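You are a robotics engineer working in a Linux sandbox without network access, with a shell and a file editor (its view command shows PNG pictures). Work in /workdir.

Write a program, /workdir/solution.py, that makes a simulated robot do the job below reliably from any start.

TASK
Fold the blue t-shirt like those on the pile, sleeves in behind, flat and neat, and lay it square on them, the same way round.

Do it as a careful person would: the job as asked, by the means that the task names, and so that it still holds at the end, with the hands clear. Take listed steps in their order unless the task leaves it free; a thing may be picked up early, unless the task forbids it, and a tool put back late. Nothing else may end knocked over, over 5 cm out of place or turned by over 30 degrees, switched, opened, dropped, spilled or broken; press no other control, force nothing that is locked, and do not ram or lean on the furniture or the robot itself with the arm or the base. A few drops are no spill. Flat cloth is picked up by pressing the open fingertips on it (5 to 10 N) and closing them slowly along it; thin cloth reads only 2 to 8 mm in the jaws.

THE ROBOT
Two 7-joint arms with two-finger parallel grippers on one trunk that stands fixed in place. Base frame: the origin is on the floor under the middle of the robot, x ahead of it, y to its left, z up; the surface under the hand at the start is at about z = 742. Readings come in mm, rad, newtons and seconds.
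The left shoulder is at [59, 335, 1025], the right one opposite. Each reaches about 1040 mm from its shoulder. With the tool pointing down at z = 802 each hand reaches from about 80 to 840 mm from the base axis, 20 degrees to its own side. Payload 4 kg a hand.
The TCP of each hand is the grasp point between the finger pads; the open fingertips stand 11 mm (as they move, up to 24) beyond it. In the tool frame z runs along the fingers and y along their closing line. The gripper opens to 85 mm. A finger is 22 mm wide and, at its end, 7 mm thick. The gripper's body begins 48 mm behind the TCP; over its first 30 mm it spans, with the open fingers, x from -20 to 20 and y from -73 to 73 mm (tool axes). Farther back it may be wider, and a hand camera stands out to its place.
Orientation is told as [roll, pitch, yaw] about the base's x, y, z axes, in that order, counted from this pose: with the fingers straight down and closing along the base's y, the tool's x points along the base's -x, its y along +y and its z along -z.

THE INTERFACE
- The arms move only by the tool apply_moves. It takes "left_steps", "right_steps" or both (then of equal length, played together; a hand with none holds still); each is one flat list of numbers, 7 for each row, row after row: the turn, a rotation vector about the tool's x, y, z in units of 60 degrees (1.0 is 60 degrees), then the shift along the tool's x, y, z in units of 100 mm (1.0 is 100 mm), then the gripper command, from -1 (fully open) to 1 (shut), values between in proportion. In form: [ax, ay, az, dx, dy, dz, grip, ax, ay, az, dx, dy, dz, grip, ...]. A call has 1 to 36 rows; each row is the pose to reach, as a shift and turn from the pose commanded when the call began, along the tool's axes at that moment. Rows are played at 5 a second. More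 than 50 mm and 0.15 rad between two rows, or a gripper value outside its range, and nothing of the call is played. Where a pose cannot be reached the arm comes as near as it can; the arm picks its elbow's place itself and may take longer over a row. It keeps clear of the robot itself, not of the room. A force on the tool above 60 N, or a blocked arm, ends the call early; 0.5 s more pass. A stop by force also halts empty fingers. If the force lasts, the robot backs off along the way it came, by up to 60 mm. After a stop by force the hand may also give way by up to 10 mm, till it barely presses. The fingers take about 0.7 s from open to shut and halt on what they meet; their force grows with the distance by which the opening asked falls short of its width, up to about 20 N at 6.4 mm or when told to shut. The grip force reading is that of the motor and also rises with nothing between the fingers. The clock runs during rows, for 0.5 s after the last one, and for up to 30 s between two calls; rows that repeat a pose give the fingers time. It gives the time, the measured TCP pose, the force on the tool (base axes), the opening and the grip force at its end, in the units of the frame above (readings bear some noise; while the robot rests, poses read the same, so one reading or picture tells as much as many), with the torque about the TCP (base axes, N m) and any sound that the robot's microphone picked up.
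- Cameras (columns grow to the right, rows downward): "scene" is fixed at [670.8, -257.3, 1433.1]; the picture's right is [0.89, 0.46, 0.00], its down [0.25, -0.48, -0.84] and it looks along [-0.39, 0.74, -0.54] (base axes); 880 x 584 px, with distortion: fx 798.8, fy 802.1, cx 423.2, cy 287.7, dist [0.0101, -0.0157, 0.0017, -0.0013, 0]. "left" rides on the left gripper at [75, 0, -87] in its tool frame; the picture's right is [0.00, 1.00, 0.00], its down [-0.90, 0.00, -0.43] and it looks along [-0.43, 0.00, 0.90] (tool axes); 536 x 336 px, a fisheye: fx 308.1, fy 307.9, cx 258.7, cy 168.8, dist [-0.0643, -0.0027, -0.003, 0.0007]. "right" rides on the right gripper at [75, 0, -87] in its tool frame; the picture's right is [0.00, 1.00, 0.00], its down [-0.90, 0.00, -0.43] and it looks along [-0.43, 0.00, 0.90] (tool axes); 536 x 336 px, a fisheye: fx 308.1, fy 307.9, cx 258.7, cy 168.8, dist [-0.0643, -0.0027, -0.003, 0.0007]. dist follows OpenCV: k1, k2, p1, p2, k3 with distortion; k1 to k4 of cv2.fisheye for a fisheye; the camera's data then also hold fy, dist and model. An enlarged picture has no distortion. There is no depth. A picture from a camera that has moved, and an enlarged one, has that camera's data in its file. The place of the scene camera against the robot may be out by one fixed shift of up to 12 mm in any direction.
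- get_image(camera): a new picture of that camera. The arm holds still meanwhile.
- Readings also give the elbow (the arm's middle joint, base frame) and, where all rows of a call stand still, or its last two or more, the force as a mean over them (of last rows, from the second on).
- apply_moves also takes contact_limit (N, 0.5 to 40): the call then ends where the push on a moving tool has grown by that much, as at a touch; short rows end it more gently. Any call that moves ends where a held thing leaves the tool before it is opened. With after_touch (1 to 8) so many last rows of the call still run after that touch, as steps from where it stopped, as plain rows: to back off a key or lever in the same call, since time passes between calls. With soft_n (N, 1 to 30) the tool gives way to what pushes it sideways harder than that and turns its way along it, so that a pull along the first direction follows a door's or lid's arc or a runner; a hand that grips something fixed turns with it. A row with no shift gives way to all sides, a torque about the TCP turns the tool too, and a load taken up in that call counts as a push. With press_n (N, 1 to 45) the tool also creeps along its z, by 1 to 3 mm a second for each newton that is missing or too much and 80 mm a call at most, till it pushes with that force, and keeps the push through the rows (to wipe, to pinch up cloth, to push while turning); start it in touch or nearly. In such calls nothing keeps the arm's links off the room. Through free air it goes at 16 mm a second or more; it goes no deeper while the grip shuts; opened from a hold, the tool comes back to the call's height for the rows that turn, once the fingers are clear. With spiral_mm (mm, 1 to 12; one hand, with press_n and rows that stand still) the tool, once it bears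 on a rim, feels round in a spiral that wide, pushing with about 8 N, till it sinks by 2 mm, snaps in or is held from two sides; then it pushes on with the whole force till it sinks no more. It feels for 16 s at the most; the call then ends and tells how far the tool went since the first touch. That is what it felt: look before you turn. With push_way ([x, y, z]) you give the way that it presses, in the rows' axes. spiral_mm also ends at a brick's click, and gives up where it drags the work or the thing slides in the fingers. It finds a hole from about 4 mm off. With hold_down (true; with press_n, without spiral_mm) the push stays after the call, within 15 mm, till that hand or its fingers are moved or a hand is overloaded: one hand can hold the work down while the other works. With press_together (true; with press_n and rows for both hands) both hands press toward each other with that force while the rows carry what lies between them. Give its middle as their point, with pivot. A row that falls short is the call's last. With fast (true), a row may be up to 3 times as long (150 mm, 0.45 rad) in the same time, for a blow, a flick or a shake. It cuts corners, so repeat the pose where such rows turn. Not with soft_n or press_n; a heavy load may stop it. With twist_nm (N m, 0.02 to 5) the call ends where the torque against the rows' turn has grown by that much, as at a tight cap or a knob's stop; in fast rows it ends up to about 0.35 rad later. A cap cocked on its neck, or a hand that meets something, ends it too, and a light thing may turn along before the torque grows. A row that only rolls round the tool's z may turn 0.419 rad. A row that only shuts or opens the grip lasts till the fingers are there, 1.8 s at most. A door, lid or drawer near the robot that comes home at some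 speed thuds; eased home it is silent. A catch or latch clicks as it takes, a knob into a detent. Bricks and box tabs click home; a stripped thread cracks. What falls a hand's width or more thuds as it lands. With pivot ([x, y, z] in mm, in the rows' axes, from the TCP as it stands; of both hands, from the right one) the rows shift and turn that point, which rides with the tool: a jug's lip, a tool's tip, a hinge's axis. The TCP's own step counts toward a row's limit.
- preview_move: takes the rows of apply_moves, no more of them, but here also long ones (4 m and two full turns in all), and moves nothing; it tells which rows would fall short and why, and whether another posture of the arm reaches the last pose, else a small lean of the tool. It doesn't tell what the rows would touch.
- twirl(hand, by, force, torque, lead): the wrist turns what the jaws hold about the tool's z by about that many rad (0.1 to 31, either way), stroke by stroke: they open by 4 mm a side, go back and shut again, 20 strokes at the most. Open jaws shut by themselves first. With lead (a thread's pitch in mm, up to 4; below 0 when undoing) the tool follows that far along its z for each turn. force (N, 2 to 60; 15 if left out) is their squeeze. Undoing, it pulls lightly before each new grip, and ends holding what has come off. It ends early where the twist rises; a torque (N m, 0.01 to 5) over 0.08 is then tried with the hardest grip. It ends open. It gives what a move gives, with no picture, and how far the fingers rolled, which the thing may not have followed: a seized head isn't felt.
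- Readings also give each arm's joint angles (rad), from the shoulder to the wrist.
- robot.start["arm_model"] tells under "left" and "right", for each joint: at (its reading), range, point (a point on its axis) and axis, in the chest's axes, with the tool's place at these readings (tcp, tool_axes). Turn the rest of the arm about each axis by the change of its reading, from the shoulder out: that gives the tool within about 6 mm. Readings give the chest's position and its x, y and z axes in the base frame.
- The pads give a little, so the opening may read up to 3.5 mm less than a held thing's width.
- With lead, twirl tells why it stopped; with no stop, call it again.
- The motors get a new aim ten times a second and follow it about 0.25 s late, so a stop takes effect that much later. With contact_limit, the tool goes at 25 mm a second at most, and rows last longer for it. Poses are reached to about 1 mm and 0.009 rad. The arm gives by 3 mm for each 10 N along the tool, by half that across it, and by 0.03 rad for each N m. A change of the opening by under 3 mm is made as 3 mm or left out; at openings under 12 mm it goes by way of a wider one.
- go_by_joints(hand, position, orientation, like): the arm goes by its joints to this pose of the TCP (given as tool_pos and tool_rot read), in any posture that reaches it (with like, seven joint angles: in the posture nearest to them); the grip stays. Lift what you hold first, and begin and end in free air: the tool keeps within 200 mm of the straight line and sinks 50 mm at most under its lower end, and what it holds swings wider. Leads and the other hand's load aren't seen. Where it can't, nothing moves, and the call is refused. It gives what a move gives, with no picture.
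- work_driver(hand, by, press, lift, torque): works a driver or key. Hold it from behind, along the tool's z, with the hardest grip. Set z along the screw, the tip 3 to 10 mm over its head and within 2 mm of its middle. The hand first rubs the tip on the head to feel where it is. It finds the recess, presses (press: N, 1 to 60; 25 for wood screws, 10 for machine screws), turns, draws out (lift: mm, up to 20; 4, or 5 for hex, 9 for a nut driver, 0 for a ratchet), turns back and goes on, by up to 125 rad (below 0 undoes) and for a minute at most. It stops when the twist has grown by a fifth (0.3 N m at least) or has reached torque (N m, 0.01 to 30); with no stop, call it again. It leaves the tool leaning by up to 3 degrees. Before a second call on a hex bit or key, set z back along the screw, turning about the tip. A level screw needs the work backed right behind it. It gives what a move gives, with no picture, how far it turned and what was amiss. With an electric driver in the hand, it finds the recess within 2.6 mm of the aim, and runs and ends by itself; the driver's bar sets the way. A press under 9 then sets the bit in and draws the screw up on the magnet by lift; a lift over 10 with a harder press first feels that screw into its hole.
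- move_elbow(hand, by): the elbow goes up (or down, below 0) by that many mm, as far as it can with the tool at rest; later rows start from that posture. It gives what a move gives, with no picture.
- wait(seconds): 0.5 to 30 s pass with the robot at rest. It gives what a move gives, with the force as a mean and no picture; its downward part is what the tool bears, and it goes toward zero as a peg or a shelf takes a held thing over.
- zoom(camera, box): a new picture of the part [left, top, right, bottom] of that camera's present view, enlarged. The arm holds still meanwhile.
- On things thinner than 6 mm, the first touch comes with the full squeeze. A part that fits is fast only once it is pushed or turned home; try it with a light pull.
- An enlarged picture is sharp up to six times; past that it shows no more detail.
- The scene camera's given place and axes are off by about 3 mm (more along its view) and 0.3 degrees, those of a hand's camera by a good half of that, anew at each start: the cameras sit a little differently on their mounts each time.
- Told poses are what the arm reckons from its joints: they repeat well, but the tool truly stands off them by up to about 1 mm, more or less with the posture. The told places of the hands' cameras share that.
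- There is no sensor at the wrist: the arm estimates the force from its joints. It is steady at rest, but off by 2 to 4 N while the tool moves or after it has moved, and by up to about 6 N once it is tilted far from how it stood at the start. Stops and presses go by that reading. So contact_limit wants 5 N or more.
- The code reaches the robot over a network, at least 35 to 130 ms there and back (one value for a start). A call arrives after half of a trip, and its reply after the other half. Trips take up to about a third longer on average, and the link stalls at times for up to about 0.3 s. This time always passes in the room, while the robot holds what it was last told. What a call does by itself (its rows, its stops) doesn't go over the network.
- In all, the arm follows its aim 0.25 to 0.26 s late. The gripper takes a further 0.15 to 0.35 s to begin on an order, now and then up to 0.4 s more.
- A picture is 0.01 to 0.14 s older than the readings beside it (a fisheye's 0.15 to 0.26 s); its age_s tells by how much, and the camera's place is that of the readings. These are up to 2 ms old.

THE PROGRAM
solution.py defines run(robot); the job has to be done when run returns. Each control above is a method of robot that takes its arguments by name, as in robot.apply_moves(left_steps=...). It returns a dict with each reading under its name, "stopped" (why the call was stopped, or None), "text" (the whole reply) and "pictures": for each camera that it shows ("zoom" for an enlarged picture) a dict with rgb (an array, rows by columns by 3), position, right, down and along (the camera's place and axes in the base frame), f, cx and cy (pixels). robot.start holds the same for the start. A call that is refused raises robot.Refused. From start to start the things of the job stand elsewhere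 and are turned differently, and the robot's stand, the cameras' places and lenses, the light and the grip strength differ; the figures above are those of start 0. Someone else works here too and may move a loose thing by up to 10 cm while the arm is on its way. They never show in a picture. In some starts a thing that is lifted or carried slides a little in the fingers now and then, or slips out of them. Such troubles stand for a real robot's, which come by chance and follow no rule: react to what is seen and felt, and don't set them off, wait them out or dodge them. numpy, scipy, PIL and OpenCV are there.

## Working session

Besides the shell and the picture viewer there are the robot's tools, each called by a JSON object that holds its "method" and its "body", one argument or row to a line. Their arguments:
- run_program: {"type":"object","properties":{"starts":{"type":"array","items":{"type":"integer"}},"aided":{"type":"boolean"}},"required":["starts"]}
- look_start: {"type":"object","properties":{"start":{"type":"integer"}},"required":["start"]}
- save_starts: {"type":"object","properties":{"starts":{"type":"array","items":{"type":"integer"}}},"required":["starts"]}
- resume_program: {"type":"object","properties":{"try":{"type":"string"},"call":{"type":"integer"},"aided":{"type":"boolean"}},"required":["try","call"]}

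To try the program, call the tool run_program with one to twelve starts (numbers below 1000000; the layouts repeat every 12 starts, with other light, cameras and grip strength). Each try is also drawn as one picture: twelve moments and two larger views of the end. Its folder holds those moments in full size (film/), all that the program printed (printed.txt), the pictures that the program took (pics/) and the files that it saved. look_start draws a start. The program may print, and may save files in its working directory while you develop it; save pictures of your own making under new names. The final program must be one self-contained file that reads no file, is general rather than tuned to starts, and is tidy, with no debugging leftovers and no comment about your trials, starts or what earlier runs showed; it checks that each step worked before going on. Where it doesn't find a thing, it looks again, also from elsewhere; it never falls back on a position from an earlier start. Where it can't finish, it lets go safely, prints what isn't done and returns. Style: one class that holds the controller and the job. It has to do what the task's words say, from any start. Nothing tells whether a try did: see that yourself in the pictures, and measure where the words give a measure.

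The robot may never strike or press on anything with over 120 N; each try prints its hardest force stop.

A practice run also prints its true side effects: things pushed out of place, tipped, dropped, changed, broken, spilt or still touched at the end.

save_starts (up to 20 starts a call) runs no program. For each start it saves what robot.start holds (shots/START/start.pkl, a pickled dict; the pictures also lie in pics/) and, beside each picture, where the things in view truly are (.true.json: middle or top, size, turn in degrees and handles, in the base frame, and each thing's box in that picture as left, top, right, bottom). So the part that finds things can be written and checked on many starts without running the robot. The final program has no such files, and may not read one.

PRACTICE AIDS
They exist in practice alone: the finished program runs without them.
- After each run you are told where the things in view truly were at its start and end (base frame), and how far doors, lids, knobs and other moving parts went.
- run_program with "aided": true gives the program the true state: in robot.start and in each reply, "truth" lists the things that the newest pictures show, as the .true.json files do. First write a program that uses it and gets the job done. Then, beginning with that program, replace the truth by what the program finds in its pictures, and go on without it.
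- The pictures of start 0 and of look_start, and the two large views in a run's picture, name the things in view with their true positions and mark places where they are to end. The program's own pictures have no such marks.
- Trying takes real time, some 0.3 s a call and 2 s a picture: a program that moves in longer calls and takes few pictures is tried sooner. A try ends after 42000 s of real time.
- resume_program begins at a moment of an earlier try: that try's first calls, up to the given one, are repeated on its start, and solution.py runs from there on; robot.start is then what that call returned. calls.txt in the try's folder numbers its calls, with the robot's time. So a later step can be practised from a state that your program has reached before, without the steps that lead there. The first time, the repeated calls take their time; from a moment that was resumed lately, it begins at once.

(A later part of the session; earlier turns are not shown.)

```bash
cd /workdir; cat dev/cloth.py; cat dev/lab.py; cat dev/x3.py; cat dev/x1.py
```

```text
import numpy as np, cv2
from scipy.spatial import Delaunay
from jit import Jit
SRC = '''
def broad():
    for i in range(N):
        q = X[i] * 0.04 + 200.0
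        k = (int(q.x) * 7919 + int(q.y) * 613 + int(q.z) * 37) & 16383
        CELL[i] = k
        HEAD[k] = -1
    for i in range(N):
        k = CELL[i]
        NEXT[i] = HEAD[k]
        HEAD[k] = i
    NP = 0
    for t in range(NT):
        a = T[t * 3]; b = T[t * 3 + 1]; c = T[t * 3 + 2]
        xa = X[a]; xb = X[b]; xc = X[c]; m = (xa + xb + xc) * 0.33333; vm = (V[a] + V[b] + V[c]) * 0.33333; um = (U[a] + U[b] + U[c]) * 0.33333
        n = cross(xb - xa, xc - xa); n = n / sqrt(dot(n, n) + 1e-6)
        lo = (min(min(xa, xb), xc) - H - 4.0) * 0.04 + 200.0; hi = (max(max(xa, xb), xc) + H + 4.0) * 0.04 + 201.0
        START[t] = NP
        if dot(hi - lo, hi - lo) < 80.0:
          for ix in range(int(lo.x), int(hi.x)):
            for iy in range(int(lo.y), int(hi.y)):
                for iz in range(int(lo.z), int(hi.z)):
                    k = (ix * 7919 + iy * 613 + iz * 37) & 16383
                    i = HEAD[k]
                    while i >= 0:
                        d = U[i] - um
                        if dot(d, d) > EXCL:
                            d = X[i] - m; dv = V[i] - vm; mar = H + 0.7 + sqrt(dot(dv, dv)) * TB
                            if dot(d, d) < (RT[t] + mar * 0.7) * (RT[t] + mar * 0.7) and abs(dot(d, n)) < mar and NP < 60000:
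                                PAIR[NP] = i; NP += 1
                        i = NEXT[i]
    START[NT] = NP
    for i in range(N):
        HEAD[CELL[i]] = -1
def collide():
    for t in range(NT):
        if START[t + 1] > START[t]:
            a = T[t * 3]; b = T[t * 3 + 1]; c = T[t * 3 + 2]
            xa = X[a]; e1 = X[b] - xa; e2 = X[c] - xa; n = cross(e1, e2); r = 1.0 / (dot(n, n) + 1.0)
            g1 = cross(e2, n) * r; g2 = cross(n, e1) * r
            for k in range(START[t], START[t + 1]):
                i = PAIR[k]; d = X[i] - xa
                wb = max(dot(d, g1), 0.0); wc = max(dot(d, g2), 0.0); r = 1.0 / max(wb + wc, 1.0); wb = wb * r; wc = wc * r
                d = d - e1 * wb - e2 * wc; l = dot(d, d)
                if l < H * H:
                    wa = 1.0 - wb - wc; l = sqrt(l) + 1e-4; d = d / l; pen = min((H - l) * KC, 0.25)
                    dv = X[i] - P[i] - (X[a] - P[a]) * wa - (X[b] - P[b]) * wb - (X[c] - P[c]) * wc
                    vn = dot(dv, d); dv = dv - d * vn; pen = max(pen - vn * 0.3, 0.0)
                    d = (d * pen - dv * min(0.7, MUC * pen / (sqrt(dot(dv, dv)) + 1e-6))) / (1.0 + wa * wa + wb * wb + wc * wc)
                    X[i] += d; X[a] -= d * wa; X[b] -= d * wb; X[c] -= d * wc
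def step():
    for it in range(NS):
        if (it & 3) == 0:
            for i in range(N):
                F[i] = G - V[i] * DRAG
            for k in range(NB):
                a = B[k * 4]; b = B[k * 4 + 1]; c = B[k * 4 + 2]; i = B[k * 4 + 3]; q = BW[k]
                wa = q.x; wb = q.y; wc = q.z; r = q.w; xa = X[a]; vm = V[a]
                d = ((X[b] - xa) * wb + (X[c] - xa) * wc + (X[i] - xa) * r) * KB + ((V[b] - vm) * wb + (V[c] - vm) * wc + (V[i] - vm) * r) * KD
                F[a] -= d * wa; F[b] -= d * wb; F[c] -= d * wc; F[i] -= d * r
        if (it & 15) == 0:
            broad()
        for i in range(N):
            q = X[i]; P[i] = q; X[i] = q + (V[i] + F[i] * DT) * DT
        for k in range(NE):
            a = E[k * 2]; b = E[k * 2 + 1]; xa = X[a]; xb = X[b]; d = xb - xa
            r = 0.5 - 0.5 * EL[k] / sqrt(dot(d, d) + 1e-6)
            d = d * max(r * KS, r * KCOMP)
            X[a] = xa + d; X[b] = xb - d
        collide()
        for k in range(NA):
            i = AI[k]; q = AP[k] + AV[k] * (it + 1); d = q - X[i]; AF[k] += d; X[i] = q
        for i in range(N):
            q = X[i]; pen = H * 0.4 - q.z
            if pen > 0.0 and pen < 40.0 and q.x > TLO.x and q.y > TLO.y and q.x < THI.x and q.y < THI.y:
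                n = EZ; l = pen
                if q.x - TLO.x < l:
                    l = q.x - TLO.x; n = EX * -1.0
                if q.y - TLO.y < l:
                    l = q.y - TLO.y; n = EY * -1.0
                if THI.y - q.y < l:
                    l = THI.y - q.y; n = EY
                if THI.x - q.x < l:
                    l = THI.x - q.x; n = EX
                l = min(l, 0.6); dv = q - P[i]; dv = dv - n * dot(dv, n)
                q = q + n * l - dv * min(1.0, MUT * l / (sqrt(dot(dv, dv)) + 1e-7))
            pen += BH
            if pen > 0.0:
                d = q - BC; wa = dot(d, BU); wb = dot(d, BV); wc = BL - abs(wa); r = BWD - abs(wb)
                if wc > 0.0 and r > 0.0:
                    n = EZ
                    if wc < pen:
                        pen = wc; n = BU * (wa / abs(wa))
                    if r < pen:
                        pen = r; n = BV * (wb / abs(wb))
                    pen = min(pen, 0.5); dv = q - P[i] - BD; dv = dv - n * dot(dv, n)
                    q = q + n * pen - dv * min(1.0, MUC * pen / (sqrt(dot(dv, dv)) + 1e-7))
            if q.z < -740.0:
                q = P[i]
            X[i] = q; V[i] = (q - P[i]) * IDT
        BC += BD
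def raster():
    for t in range(RN):
        xa = RP[t * 3]; e1 = RP[t * 3 + 1] - xa; e2 = RP[t * 3 + 2] - xa
        r = e1.x * e2.y - e1.y * e2.x
        lo = max(xa + min(min(e1, e2), 0.0), 0.0); hi = min(xa + max(max(e1, e2), 0.0) + 1.0, SIZE)
        if abs(r) > 1e-6:
            for iy in range(int(lo.y), int(hi.y)):
                for ix in range(int(lo.x), int(hi.x)):
                    wa = ix - xa.x; l = iy - xa.y; wb = (wa * e2.y - l * e2.x) / r; wc = (e1.x * l - e1.y * wa) / r
                    if wb > -0.001 and wc > -0.001 and wb + wc < 1.001:
                        l = (xa + e1 * wb + e2 * wc).z; k = iy * 536 + ix
                        if l < ZB[k]:
                            ZB[k] = l; RO[k] = RA[t * 3] * (1.0 - wb - wc) + RA[t * 3 + 1] * wb + RA[t * 3 + 2] * wc
'''
HALF = [(0, 0), (230, 0), (235, 400), (285, 392), (372, 507), (210, 605), (95, 655), (76, 675), (42, 660), (0, 657)]
def mesh(sp=18.0):
    out = np.array(HALF + [(-x, y) for x, y in HALF[-2:0:-1]], float); pts = []
    for a, b in zip(out, np.roll(out, -1, 0)):
        n = max(1, round(np.linalg.norm(b - a) / sp)); pts += [a + (b - a) * i / n for i in range(n)]
    c = out.astype(np.float32); rng = np.random.default_rng(0); nb = len(pts)
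    for j in range(1, 50):
        for i in range(-25, 26):
            p = ((i + j % 2 / 2) * sp, j * sp * .866)
            if cv2.pointPolygonTest(c, p, True) > .55 * sp: pts.append(np.array(p) + rng.normal(0, .8, 2))
    U = np.array(pts)
    for it in range(3):
        T = Delaunay(U).simplices; T = T[[cv2.pointPolygonTest(c, tuple(U[t].mean(0)), True) > 1 for t in T]]
        if it < 2:
            S = np.zeros_like(U); n = np.zeros(len(U))
            for k in range(3): np.add.at(S, T[:, k], U[T].sum(1) - U[T[:, k]]); np.add.at(n, T[:, k], 2)
            U[nb:] = .6 * U[nb:] + .4 * (S / n[:, None])[nb:]
    return U, T[np.argsort(U[T].mean(1) @ [1, 40])]
class Cloth(Jit):
    def __init__(s, sp=18.0, KB=12000., KD=12., MUC=.8, MUT=.7, H=5., KCOMP=.03, DRAG=.6):
        super().__init__(1 << 24); U, T = mesh(sp); s.uv, s.tri = U, T; N = len(U); ed = {}
        for t in T:
            for k in range(3): ed.setdefault(tuple(sorted((t[k], t[(k + 1) % 3]))), []).append(t[(k + 2) % 3])
        def colour(L):
            groups = []
            for e in L:
                for g, used in groups:
                    if not used & set(e): g.append(e); used |= set(e); break
                else: groups.append(([e], set(e)))
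            return np.array([e for g, _ in groups for e in g])
        E = colour(list(ed)); B = colour([(*e, *o) for e, o in ed.items() if len(o) == 2])
        W = np.array([np.linalg.svd(np.c_[U[b], np.ones(4)].T)[2][-1] for b in B])
        for k in "XPVFU": s.array(k, "v", N)
        for k, kind, n in (("CELL", "i", N), ("NEXT", "i", N), ("HEAD", "i", 16384), ("T", "i", T.size), ("START", "i", len(T) + 1), ("PAIR", "i", 60001), ("RT", "f", len(T)), ("B", "i", B.size), ("BW", "v", len(B)), ("E", "i", E.size), ("EL", "f", len(E)),
                           ("AI", "i", 200), ("AP", "v", 200), ("AV", "v", 200), ("AF", "v", 200), ("RP", "v", 15000), ("RA", "v", 15000), ("RO", "v", 536 * 336), ("ZB", "f", 536 * 336)): s.array(k, kind, n)
        s.HEAD[:] = -1; s.U[:, :2] = U; s.T[:] = T.ravel(); s.B[:] = B.ravel(); s.BW[:] = W; s.E[:] = E.ravel(); s.EL[:] = np.linalg.norm(U[E[:, 0]] - U[E[:, 1]], axis=1)
        s.RT[:] = np.linalg.norm(U[T] - U[T].mean(1)[:, None], axis=2).max(1); s.dt = dt = 1 / 1600
        s.set(N=N, NT=len(T), NB=len(B), NE=len(E), NA=0, NS=32, RN=0, DT=dt, IDT=1 / dt, H=H, TB=16 * dt, EXCL=(.95 * sp) ** 2, KC=.15, KS=1., KCOMP=KCOMP, KB=KB, KD=KD, MUC=MUC, MUT=MUT, DRAG=DRAG, G=[0, 0, -9810.],
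              XY=[1., 1, 0], EZ=[0, 0, 1.], EX=[1., 0, 0], EY=[0, 1., 0], TLO=[0., -2000, 0], THI=[2000., 2000, 0], BH=40., BC=[5000., 0, 0], BU=[1., 0, 0], BV=[0, 1., 0], BL=188., BWD=145., BD=[0., 0, 0], SIZE=[536., 336, 0])
        s.compile(SRC)
        s.key = [int(np.argmin(np.linalg.norm(U - p, axis=1))) for p in ((-230, 0), (230, 0), (372, 507), (-372, 507), (0, 657))]
    def advance(s, idx=(), target=None):
        """20 ms; idx vertices go to target (z from the table)"""
        n = len(idx); s.set(NA=n)
        if n: s.AI[:n] = idx; s.AP[:n] = s.X[idx]; s.AV[:n, :3] = (target - s.X[idx, :3]) / 32; s.AF[:n] = 0
        s.step()
        return -s.AF[:n, :3] / 32 / s.dt ** 2 * .16e-3 / len(s.uv)
    def draw(s, tris, attrs):
        n = len(tris); s.RP[:3 * n, :3] = tris.reshape(-1, 3); s.RA[:3 * n] = attrs.reshape(-1, 4); s.set(RN=n); s.ZB[:] = 1e9; s.RO[:] = 0; s.raster()
        return s.RO.reshape(336, 536, 4), s.ZB.reshape(336, 536)
"""cloth-only experiments with ideal hands"""
import sys,time; sys.path.insert(0,'/workdir/dev')
from cloth import *
class Lab:
    def __init__(s,**kw):
        s.c=c=Cloth(**{"KD":8.,**kw}); c.set(TLO=[-3e3,-3e3,0],THI=[3e3,3e3,0],DRAG=.8); s.h={}; s.ims=[]; s.ctr=np.array([0.,0]); s.box=None
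    def pile(s,x,y,a):
        a=np.radians(a); s.c.set(BC=[x,y,0.],BU=[np.cos(a),np.sin(a),0],BV=[-np.sin(a),np.cos(a),0],BL=178.,BWD=140.,BD=[0.,0,0]); s.box=(np.array([x,y]),np.array([[np.cos(a),np.sin(a)],[-np.sin(a),np.cos(a)]]))
    def grab(s,k,xy,ang,gap=32,z=0):
        X=s.c.X[:,:3]; u=np.array([np.cos(np.radians(ang)),np.sin(np.radians(ang)),0]); v=np.array([-u[1],u[0],0]); p=np.array([*xy,z+1.]); D=X-p
        i=np.flatnonzero((abs(D@u)<14)&(abs(D@v)<gap/2+4)&(D[:,2]<40)); assert len(i),"empty"
        a,b=D[i]@u,D[i]@v; M=np.outer(a,u)+np.outer(b*5/gap,v); M[:,2]=np.maximum(D[i,2],2)+(abs(b).max()-abs(b))*.85
        s.h[k]=[i,D[i].copy(),p,M,0.]
    def go(s,T,turn=0,**to):
        n=max(1,int(T*50)); a={k:h[2].copy() for k,h in s.h.items()}; r0={k:h[4] for k,h in s.h.items()}; O={k:h[1].copy() for k,h in s.h.items()}
        if not hasattr(s,'f'): s.f={}
        for j in range(n):
            t=(j+1)/n; idx=[]; tg=[]
            for k,h in s.h.items():
                if k in to: h[2]=a[k]+(np.array(to[k],float)-a[k])*t
                s.f[k]=s.f.get(k,a[k])+.2*(h[2]-s.f.get(k,a[k]))
                h[1]=O[k]+(h[3]-O[k])*t; h[4]=r0[k]+np.radians(turn)*t; c_,s_=np.cos(h[4]),np.sin(h[4])
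                idx+=list(h[0]); tg+=list(s.f[k]+h[1]@np.array([[c_,s_,0],[-s_,c_,0],[0,0,1]]))
            s.c.advance(idx,np.array(tg).reshape(-1,3))
    def free(s):
        s.go(.4); s.h={}; s.f={}; s.c.set(DRAG=120.); s.go(.4); s.c.set(DRAG=.8); s.go(.6)
    def snap(s,side=None,label=""):
        c=s.c; X=c.X[:,:3].astype(float); T=c.tri; n=np.cross(X[T[:,1]]-X[T[:,0]],X[T[:,2]]-X[T[:,0]]); vn=np.zeros_like(X)
        for k in range(3): np.add.at(vn,T[:,k],n)
        vn/=np.linalg.norm(vn,axis=1)[:,None]+1e-9; K=3.
        f=(lambda X:np.c_[168-(X[:,1]-s.ctr[1])/K,168-(X[:,0]-s.ctr[0])/K,-X[:,2]]) if side is None else (lambda X:np.c_[168+(X[:,1-side]-s.ctr[1-side])/K,300-X[:,2]/K,-X[:,side]])
        ax=2 if side is None else side; l=np.array([-.4,.4,.82]); l=np.roll(l,ax-2)
        A=np.zeros((len(T),3,4)); A[...,0]=(.3+.7*abs(vn@l))[T]; A[...,1]=(n[:,ax]>0)[:,None]
        o,z=c.draw(f(X)[T],A); im=np.where((z<1e8)[...,None],o[...,:1]*np.where(o[...,1:2]>.5,[230,140,70],[120,200,120]),[215,215,215]).astype(np.uint8)[:,:336].copy()
        if s.box is not None and side is None:
            P=s.box[0]+np.array([(1,1),(1,-1),(-1,-1),(-1,1)])*[181,139]@s.box[1]; cv2.polylines(im,[f(np.c_[P,np.zeros(4)])[:,:2].astype(np.int32)],True,(0,0,255))
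        cv2.putText(im,label,(3,14),0,.45,(0,0,0)); s.ims.append(im)
    def score(s):
        X=s.c.X[:,:3]; L=(X[:,:2]-s.box[0])@s.box[1].T; lo,hi=L.min(0),L.max(0)
        return f"{np.round([-181-lo[0],hi[0]-181,-139-lo[1],hi[1]-139]).astype(int).tolist()} h{X[:,2].max()-40:.0f}"
def sheet(rows,W=1700):
    n=max(len(r) for r in rows); im=np.vstack([np.hstack(r+[r[0]*0]*(n-len(r))) for r in rows]); k=min(1,W/im.shape[1])
    cv2.imwrite('/workdir/v/a.png',cv2.resize(im,None,fx=k,fy=k,interpolation=cv2.INTER_AREA))
def strip(s):
    """face down along y, collar +y, hem at y=0; flaps on top"""
    c=s.c; c.X[:,0]=c.uv[:,0]*-1; c.X[:,1]=c.uv[:,1]; c.X[:,2]=2; c.V[:]=0; s.go(.2)
    for sg in (-1,1):
        s.grab("a",(sg*220,10),45*sg+90); s.grab("b",(sg*345,530),0); s.go(.5)
        s.go(1.2,a=(sg*138,10,80),b=(sg*138,530,198)); s.go(.3); s.go(1.4,a=(sg*68,10,12),b=(sg*-57,530,14))
        s.free()
def taut(s,u,extra=3):
    """span of the hands along unit u (from a to b) at which the held edge is just taut"""
    (i,_,_,M,_),(j,_,_,N,_)=s.h["a"],s.h["b"]; U=s.c.uv
    return (np.linalg.norm(U[i][:,None]-U[j][None],axis=2)+(M@u)[:,None]-(N@u)[None]).min()+extra
from lab import *
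from multiprocessing import Pool
def one(arg):
    KB,F,MUC=arg
    s=Lab(KB=KB,MUC=MUC); c=s.c; s.ctr=np.array([450.,0]); c.X[:,0]=c.uv[:,1]; c.X[:,1]=c.uv[:,0]; c.X[:,2]=2; s.go(.2)
    s.grab("a",(F,223),90); s.grab("b",(F,-223),90); s.go(.5); w=taut(s,np.array([0,-1,0]),10)/2
    two=lambda T,x,z: s.go(T,a=(x,w,z),b=(x,-w,z))
    two(1.5,520,330); two(1,720,440); s.go(1); s.snap(0); s.snap(1); two(1.8,330,40); two(.4,300,12); s.free(); s.snap(label=f"{arg}")
    X=c.X; A=140; m=abs(X[:,1]-A)<14; hem=X[(c.uv[:,1]<1)&m,0].mean(); lo=X[m,0].min(); sh=X[m&(c.uv[:,1]>400),0].max(); print(arg,w,lo,hem,sh,X[:,0].max()-lo)
    x0,x1=lo+10,min(hem,sh)-9; s.grab("a",(x0,A),0); s.grab("b",(x1,A),0); s.go(.5); e=(taut(s,np.array([1,0,0]),6)-(x1-x0))/2; x0-=e; x1+=e
    two=lambda T,y,z: s.go(T,a=(x0,y,z),b=(x1,y,z))
    two(3,-90,600); s.go(1); s.snap(1); s.pile(lo+178,0,0); s.ctr=np.array([lo+178.,0])
    two(.6,130,580); s.go(1); two(1.8,-137,40+262); s.go(.4); s.snap(0); two(1.8,115,40+20); s.free(); s.snap(None,s.score())
    return s.ims
if __name__=="__main__":
    t=time.time(); sheet(Pool(2).map(one,[(1500.,312,.8),(3000.,312,.8),(6000.,312,.8),(12000.,312,.8),(4000.,300,.5)]),1800); print(time.time()-t)
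from lab import *
from multiprocessing import Pool
def shoulders(s,off=115):
    tops=[s.c.X[abs(s.c.X[:,0]-x)<14,1].max()-10 for x in (-off,off)]
    s.grab("a",(-off,tops[0]),90); s.grab("b",(off,tops[1]),90); s.go(.5); return np.mean(tops)
def both(s,T,w,y,z): s.go(T,a=(-w,y,z),b=(w,y,z))
def one(KB):
    s=Lab(KB=KB); s.ctr=np.array([0.,320]); strip(s); s.snap(label=f"KB{KB}"); X0=s.c.X.copy()
    L=shoulders(s); w=119
    both(s,3.5,w,100,720); s.go(1.5); s.snap(1,"hang"); s.snap(0,"hang")
    s.pile(0,0,-90); s.ctr=np.array([0.,0])
    y0=181-(L-330); both(s,1,w,y0,720); s.go(1.5); both(s,.7,w,y0,40+L)
    both(s,2,w,178,40+330); s.go(.5); s.snap(None,"half")
    both(s,2.4,w,-145,56); s.free(); s.snap(None,s.score())
    s.c.X[:]=X0; s.c.V[:]=0; s.pile(0,-215,-90); s.go(.1); s.ctr=np.array([0.,0])
    s.grab("a",(-95,12),0); s.grab("b",(95,12),0); s.go(.5); both(s,.6,97,0,65); end=-34-(L-330-12)+12; both(s,1.8,97,end,60); both(s,.4,97,end,48); s.free(); s.snap()
    top=shoulders(s); both(s,2,w,-34,40+330); s.go(.4); s.snap(0); both(s,2.4,w,-215-145,56); s.free(); s.ctr=np.array([0.,-215]); s.snap(None,s.score())
    return s.ims
if __name__=="__main__":
    t=time.time(); sheet(Pool(2).map(one,[1000.,2000.,4000.,7000.]),1900); print(time.time()-t)
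```

```bash
cd /workdir/dev; OMP_NUM_THREADS=1 python3 x3.py; ls ../runs
```

```text
17.570800304412842
002_start2
003_start2
004_start4
004_start7
004_start8
006_start1
006_start13
006_start19
006_start31
006_start67
006_start7
006_start8
007_start7
008_start7
009_start110
009_start111
009_start114
009_start115
009_start116
009_start117
010_start110
010_start111
010_start114
010_start115
010_start116
010_start117
```

View /workdir/v/a.png

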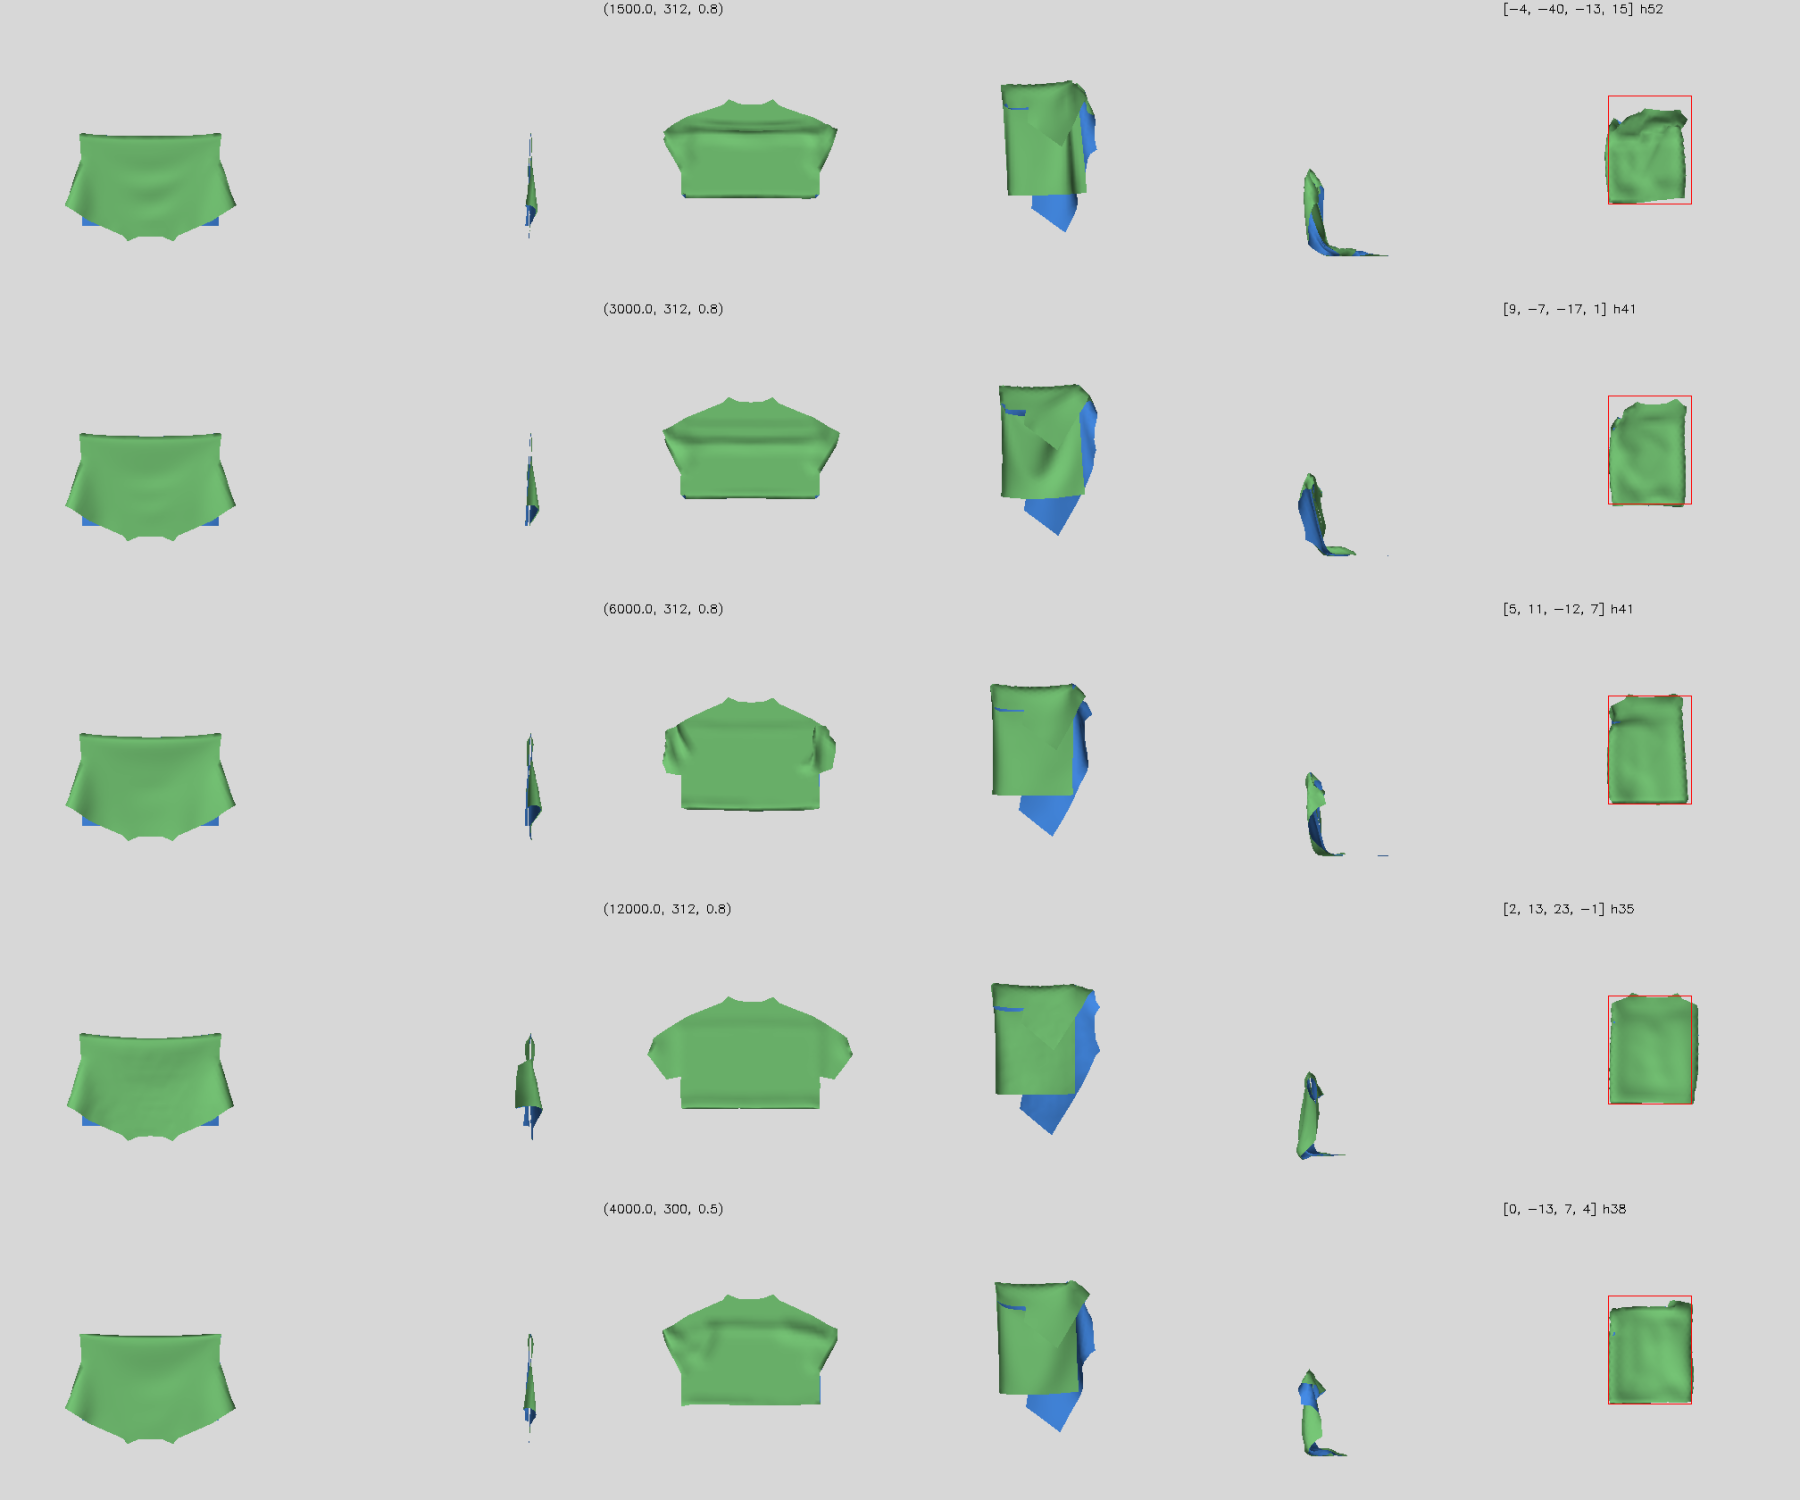

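View /workdir/start0/pics/000_scene.png

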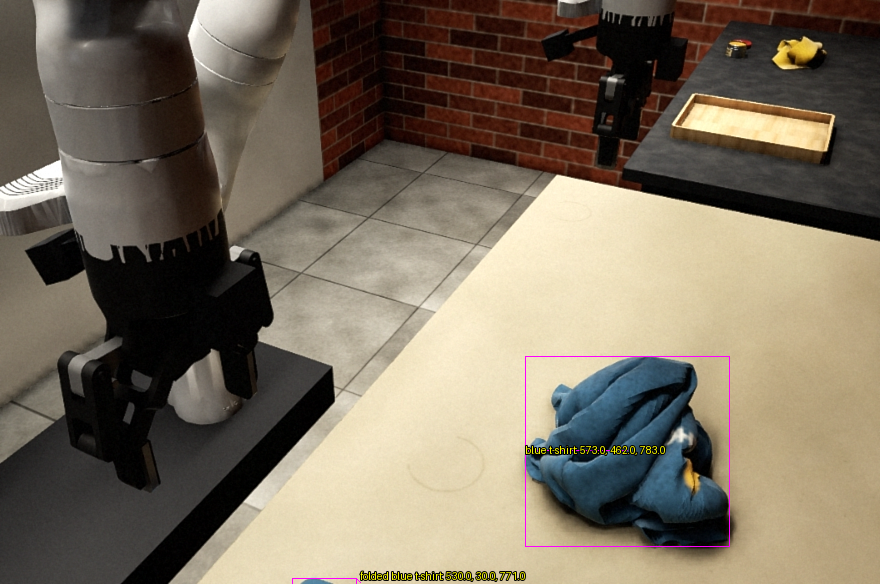

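```bash
cd /workdir; cat dev/tt.py; N=6 python3 dev/tt.py 010_start110 010_start111 010_start114 010_start115 010_start116 010_start117; python3 -c "
import cv2; print(cv2.imread('v/s.png').shape)"; cat runs/010_start110/log.txt | cut -c1-170 | head -150
```

```text
"""tt.py RUN... : the top_NN.png of remote runs, one row each -> v/s.png"""
import sys,glob,cv2,numpy as np,os
n=int(os.environ.get('N',8)); W=1600//n; H=W*320//400; rows=[]
for d in sys.argv[1:]:
    fs=sorted(glob.glob(f'/workdir/runs/{d}/top_*.png') or glob.glob(f'/workdir/runs/{d}/*/top_*.png'))[int(os.environ.get('LO',1)):][:int(os.environ.get('M',99))]
    ims=[cv2.resize(cv2.imread(f),(W,H),interpolation=cv2.INTER_AREA) for f in fs]
    for im,f in zip(ims,fs): cv2.putText(im,d.split('start')[1]+':'+f[-6:-4],(2,H-4),0,.45,(0,0,0))
    while ims and len(ims)%n: ims.append(ims[0]*0)
    rows+=[np.hstack(ims[i:i+n]) for i in range(0,len(ims),n)]
cv2.imwrite('/workdir/v/s.png',np.vstack(rows))
(2544, 1596, 3)
[82 t=18.3]   mv l[345, 190, 1290, 0, 14, 0, 85] F1,-1 w85.1 r[520, -190, 1290, 0, 29, 0, 85] F-1,1 w85.1  
[90 t=19.3]   truth {'centre': [411, 185, 783], 'own_corners': [[290, 262, 744], [416, 203, 743], [308, 132, 745], [363, 279, 743]], 'neck': [544, 141, 751]}
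[93 t=19.3] pile [428, -236] 5.84 [350, 275] 777.0
[99 t=20.7]   mv r[470, -326, 1310, 0, 19, 0, 85] F0,-2 w85.1  
[106 t=21.7]   truth {'centre': [411, 185, 783], 'own_corners': [[290, 262, 744], [416, 203, 743], [308, 132, 745], [363, 279, 743]], 'neck': [544, 141, 751]}
[112 t=23.0]   mv l[447, 273, 1290, 0, 14, 0, 85] F0,0 w85.1 r[470, -146, 1310, 0, 19, 0, 85] F-2,0 w85.1  
[120 t=24.0]   truth {'centre': [411, 185, 783], 'own_corners': [[290, 262, 744], [416, 203, 743], [308, 132, 745], [363, 279, 743]], 'neck': [544, 141, 751]}
[120 t=24.0] pile [429, -247] 5.32 [350, 275] 777.0
[121 t=24.0] pile [427, -246] 5.71 [349, 267] 775.0
[132 t=26.6]   mv l[325, 190, 1290, 0, 14, 0, 85] F-0,-0 w85.1 r[520, -190, 1290, 0, 27, 0, 85] F-2,2 w85.1  
[140 t=27.7]   truth {'centre': [411, 185, 783], 'own_corners': [[290, 262, 744], [416, 203, 743], [308, 132, 745], [363, 279, 743]], 'neck': [544, 141, 751]}
[144 t=27.7] see 1 area 39 ring False None
[144 t=27.7] plan 177.5 925.0 -645.0 852.5 248.97 [[427, -246], 5.71]
[158 t=30.1]   mv l[325, 438, 1290, 0, 14, 0, 85] F-0,-2 w85.1 r[520, 58, 1290, 0, 27, 0, 85] F1,1 w85.1  
[169 t=31.2]   truth {'centre': [411, 185, 783], 'own_corners': [[290, 262, 744], [416, 203, 743], [308, 132, 745], [363, 279, 743]], 'neck': [544, 141, 751]}
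[172 t=31.2] see 2 area 38 ring False None
[173 t=31.2] fit [931, 352] 171.54 0.11
[173 t=31.2] > shake_out mask
[173 t=31.2] > pinch {'l': [526, 152, 742, -35, 0, 0]}
[368 t=35.5]   mv l[526, 152, 741, -35, 0, 0, 40] F-2,16 w42.6 r[447, -267, 1290, 0, 14, 0, 85] F0,1 w85.1  
[394 t=36.3]   mv l[526, 152, 744, -35, 0, 0, 40] F-2,12 w41.4  
[474 t=38.6]   mv l[526, 152, 754, -35, 0, 0, 0] F-1,3 w4.6  
[474 t=38.6] > trail left
[699 t=46.5]   mv l[518, 773, 872, -35, 0, 0, 0] F-1,1 w4.6 r[458, 73, 1290, 0, 14, 0, 85] F-0,1 w85.1  
[740 t=47.6]   truth {'centre': [486, 577, 772], 'own_corners': [[524, 285, 747], [495, 251, 747], [560, 553, 743], [394, 569, 747]], 'neck': [510, 788, 806]}
[740 t=47.6] see 3 area 94 ring False None
[800 t=49.6]   mv l[518, 773, 942, -35, 0, 0, 50] F-1,1 w50.5  
[800 t=49.6] > pinch {'l': [496, 264, 742, -73, 0, 0]}
[838 t=52.6]   mv l[496, 264, 741, -73, 0, 0, 40] F-1,7 w40.7 r[447, -155, 1290, 0, 14, 0, 85] F-1,1 w85.1  
[1052 t=59.4]   mv l[496, 264, 751, -73, 0, 0, 0] F-1,-1 w2.3  
[1052 t=59.4] > trail left
[1291 t=67.2]   mv l[518, 773, 872, -73, 0, 0, 0] F-1,-1 w2.3 r[458, 73, 1290, 0, 14, 0, 85] F-2,1 w85.1  
[1332 t=68.2]   truth {'centre': [508, 386, 759], 'own_corners': [[639, 379, 749], [525, 765, 885], [525, 286, 771], [452, 66, 743]], 'neck': [622, 153, 774]}
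[1332 t=68.2] see 4 area 134 ring False None
[1332 t=68.2] > pinch {'r': [434, 77, 742, 70, 0, 0]}
[1424 t=71.3]   mv r[434, 77, 741, 70, 0, 0, 40] F-1,5 w40.7  
[1704 t=78.5]   mv r[434, 77, 751, 70, 0, 0, 0] F-1,-1 w3.4  
[1704 t=78.5] > hang 600
[1817 t=81.5]   mv l[790, 605, 1342, -66, 0, 0, 0] F0,-3 w2.3 r[790, -107, 1342, 77, 0, 0, 0] F1,-0 w3.4  
[1860 t=83.1]   mv l[790, 616, 1342, -66, 0, 0, 0] F-1,-1 w2.3 r[790, -118, 1342, 77, 0, 0, 0] F1,0 w3.4  
[1900 t=84.7]   mv l[790, 627, 1342, -66, 0, 0, 0] F-0,-2 w2.3 r[790, -129, 1342, 77, 0, 0, 0] F2,0 w3.4  
[1923 t=85.5]   mv l[790, 638, 1342, -66, 0, 0, 0] F-2,-1 w2.3 r[790, -140, 1342, 77, 0, 0, 0] F2,-0 w3.4  
[1945 t=86.3]   mv l[790, 648, 1342, -66, 0, 0, 0] F-2,-3 w2.3 r[790, -151, 1342, 77, 0, 0, 0] F3,-0 w3.4  
[1945 t=86.3] > lay_out 800 500 300
[2090 t=91.6]   mv l[300, 648, 802, -66, 0, 0, 0] F-3,-0 w2.3 r[300, -151, 802, 77, 0, 0, 0] F2,1 w3.0  
[2213 t=95.9]   mv l[520, 278, 1290, 0, 16, 0, 85] F0,-1 w85.1  
[2248 t=97.0]   truth {'centre': [431, 234, 749], 'own_corners': [[584, 300, 751], [293, 622, 753], [718, 406, 746], [301, -153, 800]], 'neck': [603, 44, 744]}
[2248 t=97.0] see 5 area 194 ring False None
[2248 t=97.0] > pinch {'l': [699, 401, 742, 2, 0, 0]}
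[2355 t=99.9]   mv l[699, 401, 741, 2, 0, 0, 40] F-0,4 w40.3  
[2602 t=107.1]   mv l[699, 401, 751, 2, 0, 0, 0] F-1,0 w4.6  
[2602 t=107.1] > hang 720
[2725 t=111.1]   mv l[790, 590, 1462, 38, 0, 0, 0] F-1,-3 w4.6 r[790, -93, 1462, 113, 0, 0, 0] F-1,-1 w3.0  
[2750 t=112.1]   mv l[790, 601, 1462, 38, 0, 0, 0] F-1,-2 w4.6 r[790, -104, 1462, 113, 0, 0, 0] F1,1 w3.0  
[2771 t=112.8]   mv l[790, 612, 1462, 38, 0, 0, 0] F-3,-3 w4.6 r[790, -115, 1462, 113, 0, 0, 0] F2,1 w3.0  
[2813 t=114.4]   mv l[790, 623, 1462, 38, 0, 0, 0] F-4,-4 w3.4 r[790, -126, 1462, 113, 0, 0, 0] F4,3 w3.0  
[2813 t=114.4] > lay_out 741.68 560.0 200
[2966 t=119.2]   mv l[200, 695, 752, 38, 0, 0, 0] F-3,1 w3.4 r[199, -46, 752, 113, 0, 0, 0] F2,0 w3.0  
[3108 t=124.2]   mv l[325, 438, 1290, 0, 14, 0, 85] F-1,-2 w85.1 r[520, 58, 1290, 0, 27, 0, 85] F-0,2 w85.1  
[3109 t=124.2]   mv l[325, 438, 1290, 0, 14, 0, 85] F-1,-2 w85.1 r[520, 58, 1290, 0, 27, 0, 85] F-0,2 w85.1  
[3138 t=125.3]   truth {'centre': [347, 325, 745], 'own_corners': [[693, 122, 744], [645, 569, 744], [163, 656, 720], [213, -46, 748]], 'neck': [302, 315, 748]}
[3141 t=125.3] see 6 area 251 ring False None
[3141 t=125.3] fit [677, 365] -174.15 0.81
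[3141 t=125.3] > pinch {'l': [677, 145, 742, -37, 0, 0], 'r': [213, -37, 742, 52, 0, 0]}
[3244 t=129.4]   mv l[677, 145, 741, -37, 0, 0, 40] F-0,5 w40.3 r[213, -37, 741, 52, 0, 0, 40] F-2,7 w39.9  
[3365 t=133.0]   mv l[677, 145, 751, -37, 0, 0, 0] F-2,-0 w4.2 r[213, -37, 751, 52, 0, 0, 0] F1,1 w4.6  
[3365 t=133.0] > hang 720
[3517 t=137.5]   mv l[788, 498, 1462, 30, 0, 0, 0] F1,-2 w4.2 r[788, 0, 1462, 120, 0, 0, 0] F2,0 w4.6  
[3554 t=139.0]   mv l[788, 509, 1462, 30, 0, 0, 0] F1,-2 w4.2 r[788, -11, 1462, 120, 0, 0, 0] F1,0 w4.6  
[3573 t=139.8]   mv l[788, 520, 1462, 30, 0, 0, 0] F-1,-1 w4.2 r[788, -22, 1462, 120, 0, 0, 0] F2,0 w4.6  
[3592 t=140.5]   mv l[788, 531, 1462, 30, 0, 0, 0] F-3,-1 w4.2 r[788, -33, 1462, 120, 0, 0, 0] F1,0 w4.6  
[3614 t=141.4]   mv l[788, 542, 1462, 30, 0, 0, 0] F-5,-2 w4.2 r[788, -44, 1462, 120, 0, 0, 0] F4,0 w4.6  
[3614 t=141.4] > lay_out 576.38 690.0 200
[3797 t=146.8]   mv l[200, 537, 752, 30, 0, 0, 0] F-3,0 w4.2 r[199, -39, 752, 120, 0, 0, 0] F2,1 w4.6  
[3883 t=151.5]   mv l[325, 438, 1290, 0, 14, 0, 85] F-0,-0 w84.7 r[520, 58, 1290, 0, 27, 0, 85] F1,0 w85.1  
[3883 t=151.5]   mv l[325, 438, 1290, 0, 14, 0, 85] F-0,-0 w84.7 r[520, 58, 1290, 0, 27, 0, 85] F1,0 w85.1  
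[3887 t=152.6]   truth {'centre': [430, 238, 746], 'own_corners': [[219, 534, 751], [576, 631, 747], [805, 136, 749], [233, -14, 758]], 'neck': [503, -45, 744]}
[3889 t=152.6] see 7 area 306 ring False None
[3889 t=152.6] fit [355, 584] -78.08 0.92
[3889 t=152.6] > pinch {'l': [573, 623, 742, 62, 0, 0], 'r': [797, 156, 748, 16, 34, 10]}
[3915 t=156.1]   mv l[573, 623, 741, 62, 0, 0, 40] F-0,2 w40.3 r[797, 156, 747, 16, 34, 10, 40] F1,4 w39.9  
[3936 t=156.8]   mv l[573, 623, 739, 62, 0, 0, 40] F-0,4 w40.3 r[797, 156, 746, 16, 34, 10, 40] F1,5 w39.9  
[4114 t=163.0]   mv l[573, 623, 749, 62, 0, 0, 0] F-1,-1 w3.4 r[797, 156, 756, 16, 34, 10, 0] F-0,-1 w4.2  
[4114 t=163.0] > hang 720
[4213 t=166.7]   mv l[790, 507, 1462, 36, 0, 0, 0] F-0,-2 w3.0 r[790, -9, 1462, -8, 0, 0, 0] F1,1 w4.2  
[4229 t=167.5]   mv l[790, 518, 1462, 36, 0, 0, 0] F-2,-2 w3.0 r[790, -20, 1462, -8, 0, 0, 0] F0,-0 w4.2  
[4245 t=168.2]   mv l[790, 529, 1462, 36, 0, 0, 0] F-2,-1 w3.0 r[790, -31, 1462, -8, 0, 0, 0] F-0,0 w4.2  
[4261 t=169.0]   mv l[790, 540, 1462, 36, 0, 0, 0] F-3,-2 w3.0 r[790, -42, 1462, -8, 0, 0, 0] F2,1 w4.2  
[4286 t=170.3]   mv l[790, 551, 1462, 36, 0, 0, 0] F-6,-2 w3.4 r[790, -53, 1462, -8, 0, 0, 0] F5,2 w3.4  
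[4286 t=170.3] > lay_out 592.0 690.0 200
[4412 t=175.7]   mv l[200, 545, 752, 36, 0, 0, 0] F-5,2 w3.0 r[199, -46, 752, -8, 0, 0, 0] F3,1 w3.4  
[4507 t=179.8]   mv l[325, 438, 1290, 0, 14, 0, 85] F1,-1 w85.1 r[520, 58, 1290, 0, 27, 0, 85] F0,2 w84.7  
[4507 t=179.8]   mv l[325, 438, 1290, 0, 14, 0, 85] F1,-1 w85.1 r[520, 58, 1290, 0, 27, 0, 85] F0,2 w84.7  
[4530 t=180.8]   truth {'centre': [435, 222, 747], 'own_corners': [[625, 573, 744], [170, 547, 745], [173, -20, 747], [786, 153, 744]], 'neck': [490, -52, 744]}
[4533 t=180.8] see 8 area 299 ring True [[452, 117], -84.17]
[4533 t=180.8] fit [381, 572] -81.57 0.89
[4533 t=180.8] part [249, 547, -86] 3.0 [329, -46] 150.5
[4533 t=180.8] > tuck_near_side {'l': [249, 547, 742, 93, 0, 0], 'r': [329, -46, 742, 95, 0, 0]}
[4533 t=180.8] > pinch {'l': [249, 547, 742, 93, 0, 0], 'r': [329, -46, 742, 95, 0, 0]}
[4617 t=184.8]   mv l[249, 547, 741, 93, 0, 0, 32] F0,4 w32.3 r[329, -46, 741, 95, 0, 0, 32] F-3,7 w32.7  
[4819 t=191.0]   mv l[249, 547, 751, 93, 0, 0, 0] F0,-1 w4.6 r[329, -46, 751, 95, 0, 0, 0] F-0,-0 w2.3  
[4819 t=191.0] > hang 540
[4970 t=195.4]   mv l[790, 549, 1282, 86, 0, 0, 0] F-1,-3 w4.2 r[790, -51, 1282, 88, 0, 0, 0] F-1,0 w2.3  
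[5014 t=196.9]   mv l[790, 553, 1282, 86, 0, 0, 0] F0,-3 w4.2 r[790, -56, 1282, 88, 0, 0, 0] F1,-0 w2.3  
[5014 t=196.9] > lay_out 610.0 500 355
[5154 t=202.3]   mv l[355, 563, 752, 86, 0, 0, 0] F0,1 w2.3 r[355, -46, 752, 88, 0, 0, 0] F-1,2 w2.3  
[5211 t=206.5]   mv l[325, 438, 1290, 0, 14, 0, 85] F-0,-1 w85.1 r[520, 58, 1290, 0, 27, 0, 85] F-0,-0 w85.1  
[5211 t=206.5] > tuck_far_side
[5217 t=207.6]   truth {'centre': [542, 216, 747], 'own_corners': [[719, 585, 744], [396, 565, 744], [497, 16, 754], [864, 57, 751]], 'neck': [514, -81, 744]}
[5219 t=207.6] see 9 area 257 ring True [[511, 93], -85.47]
[5219 t=207.6] > pinch {'l': [644, 568, 742, 88, 0, 0], 'r': [632, -48, 742, 88, 0, 0]}
[5246 t=211.3]   mv l[644, 568, 741, 88, 0, 0, 32] F-1,4 w31.9 r[632, -48, 741, 88, 0, 0, 32] F-2,6 w31.9  
[5447 t=217.6]   mv l[644, 568, 751, 88, 0, 0, 0] F0,-0 w2.3 r[632, -48, 751, 88, 0, 0, 0] F1,-1 w4.2  
[5585 t=221.8]   mv l[636, 570, 756, 88, 0, 0, 0] F-1,0 w2.3 r[624, -50, 756, 88, 0, 0, 0] F0,0 w4.2  
[5657 t=226.6]   mv l[325, 438, 1290, 0, 14, 0, 85] F-0,-1 w85.1 r[520, 58, 1290, 0, 27, 0, 85] F-0,1 w85.1  
[5657 t=226.6] > lay_on_pile
[5665 t=228.7]   mv r[470, -246, 1310, 0, 19, 0, 85] F-2,0 w85.1  
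[5671 t=229.8]   truth {'centre': [484, 212, 751], 'own_corners': [[545, 575, 744], [400, 564, 744], [516, 16, 746], [480, 45, 747]], 'neck': [518, -87, 744]}
[5672 t=229.8] pile [427, -251] 5.5 [349, 267] 775.0
[5672 t=229.8] > push_pile [427, -246] 5.71
[5680 t=232.3]   mv l[325, 438, 1290, 0, 14, 0, 85] F-0,-2 w85.1 r[520, 58, 1290, 0, 27, 0, 85] F0,0 w85.1  
[5685 t=233.3]   truth {'centre': [484, 212, 751], 'own_corners': [[545, 575, 744], [400, 564, 744], [516, 16, 746], [480, 45, 747]], 'neck': [518, -87, 744]}
[5687 t=233.3] see 10 area 172 ring True [[506, 90], -87.11]
[5687 t=233.3] > pinch {'l': [569, 268, 745, 0, -3, 0], 'r': [432, 269, 749, 0, 23, 0]}
[5715 t=236.5]   mv l[569, 268, 745, 0, -3, 0, 36] F-2,1 w36.5 r[432, 269, 748, 0, 23, 0, 36] F-2,3 w36.5  
[5740 t=237.2]   mv l[569, 268, 742, 0, -3, 0, 36] F-1,3 w36.5 r[432, 269, 747, 0, 23, 0, 36] F-3,4 w36.9  
[5762 t=238.0]   mv l[569, 268, 741, 0, -3, 0, 36] F-1,5 w36.5  
[5994 t=245.0]   mv l[569, 268, 751, 0, -3, 0, 0] F-2,-0 w5.7 r[432, 269, 757, 0, 23, 0, 0] F-0,0 w2.3  
[6170 t=251.5]   mv l[622, -162, 1164, 95, 1, -15, 0] F0,-1 w3.4 r[635, -301, 1164, 95, -1, 15, 0] F-0,0 w2.3  
[6268 t=255.1]   mv l[254, -197, 793, 95, 1, -15, 0] F-1,2 w3.4 r[268, -336, 793, 95, -1, 15, 0] F-0,0 w2.3  
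[6334 t=260.7]   mv l[325, 438, 1290, 0, 14, 0, 85] F-0,-1 w85.1 r[520, 58, 1290, 0, 27, 0, 85] F-2,-0 w85.1  
[6340 t=263.1]   mv r[470, -311, 1310, 0, 19, 0, 85] F0,-0 w85.1  
[6343 t=264.1]   truth {'centre': [463, -259, 794], 'own_corners': [[521, -130, 783], [523, -388, 773], [597, -368, 766], [524, -212, 827]], 'neck': [643, -200, 795]}
[6347 t=266.0]   mv r[470, -191, 1310, 0, 19, 0, 85] F-2,-0 w85.1  
[6351 t=267.0]   truth {'centre': [463, -259, 794], 'own_corners': [[521, -130, 783], [523, -388, 773], [597, -368, 766], [524, -212, 827]], 'neck': [643, -200, 795]}
[6351 t=267.0] inspect [[432, -251], -3.95, [410, 327]] [[417, -241], 13.6]
[6351 t=267.0] > push_pile [427, -246] 5.71
```

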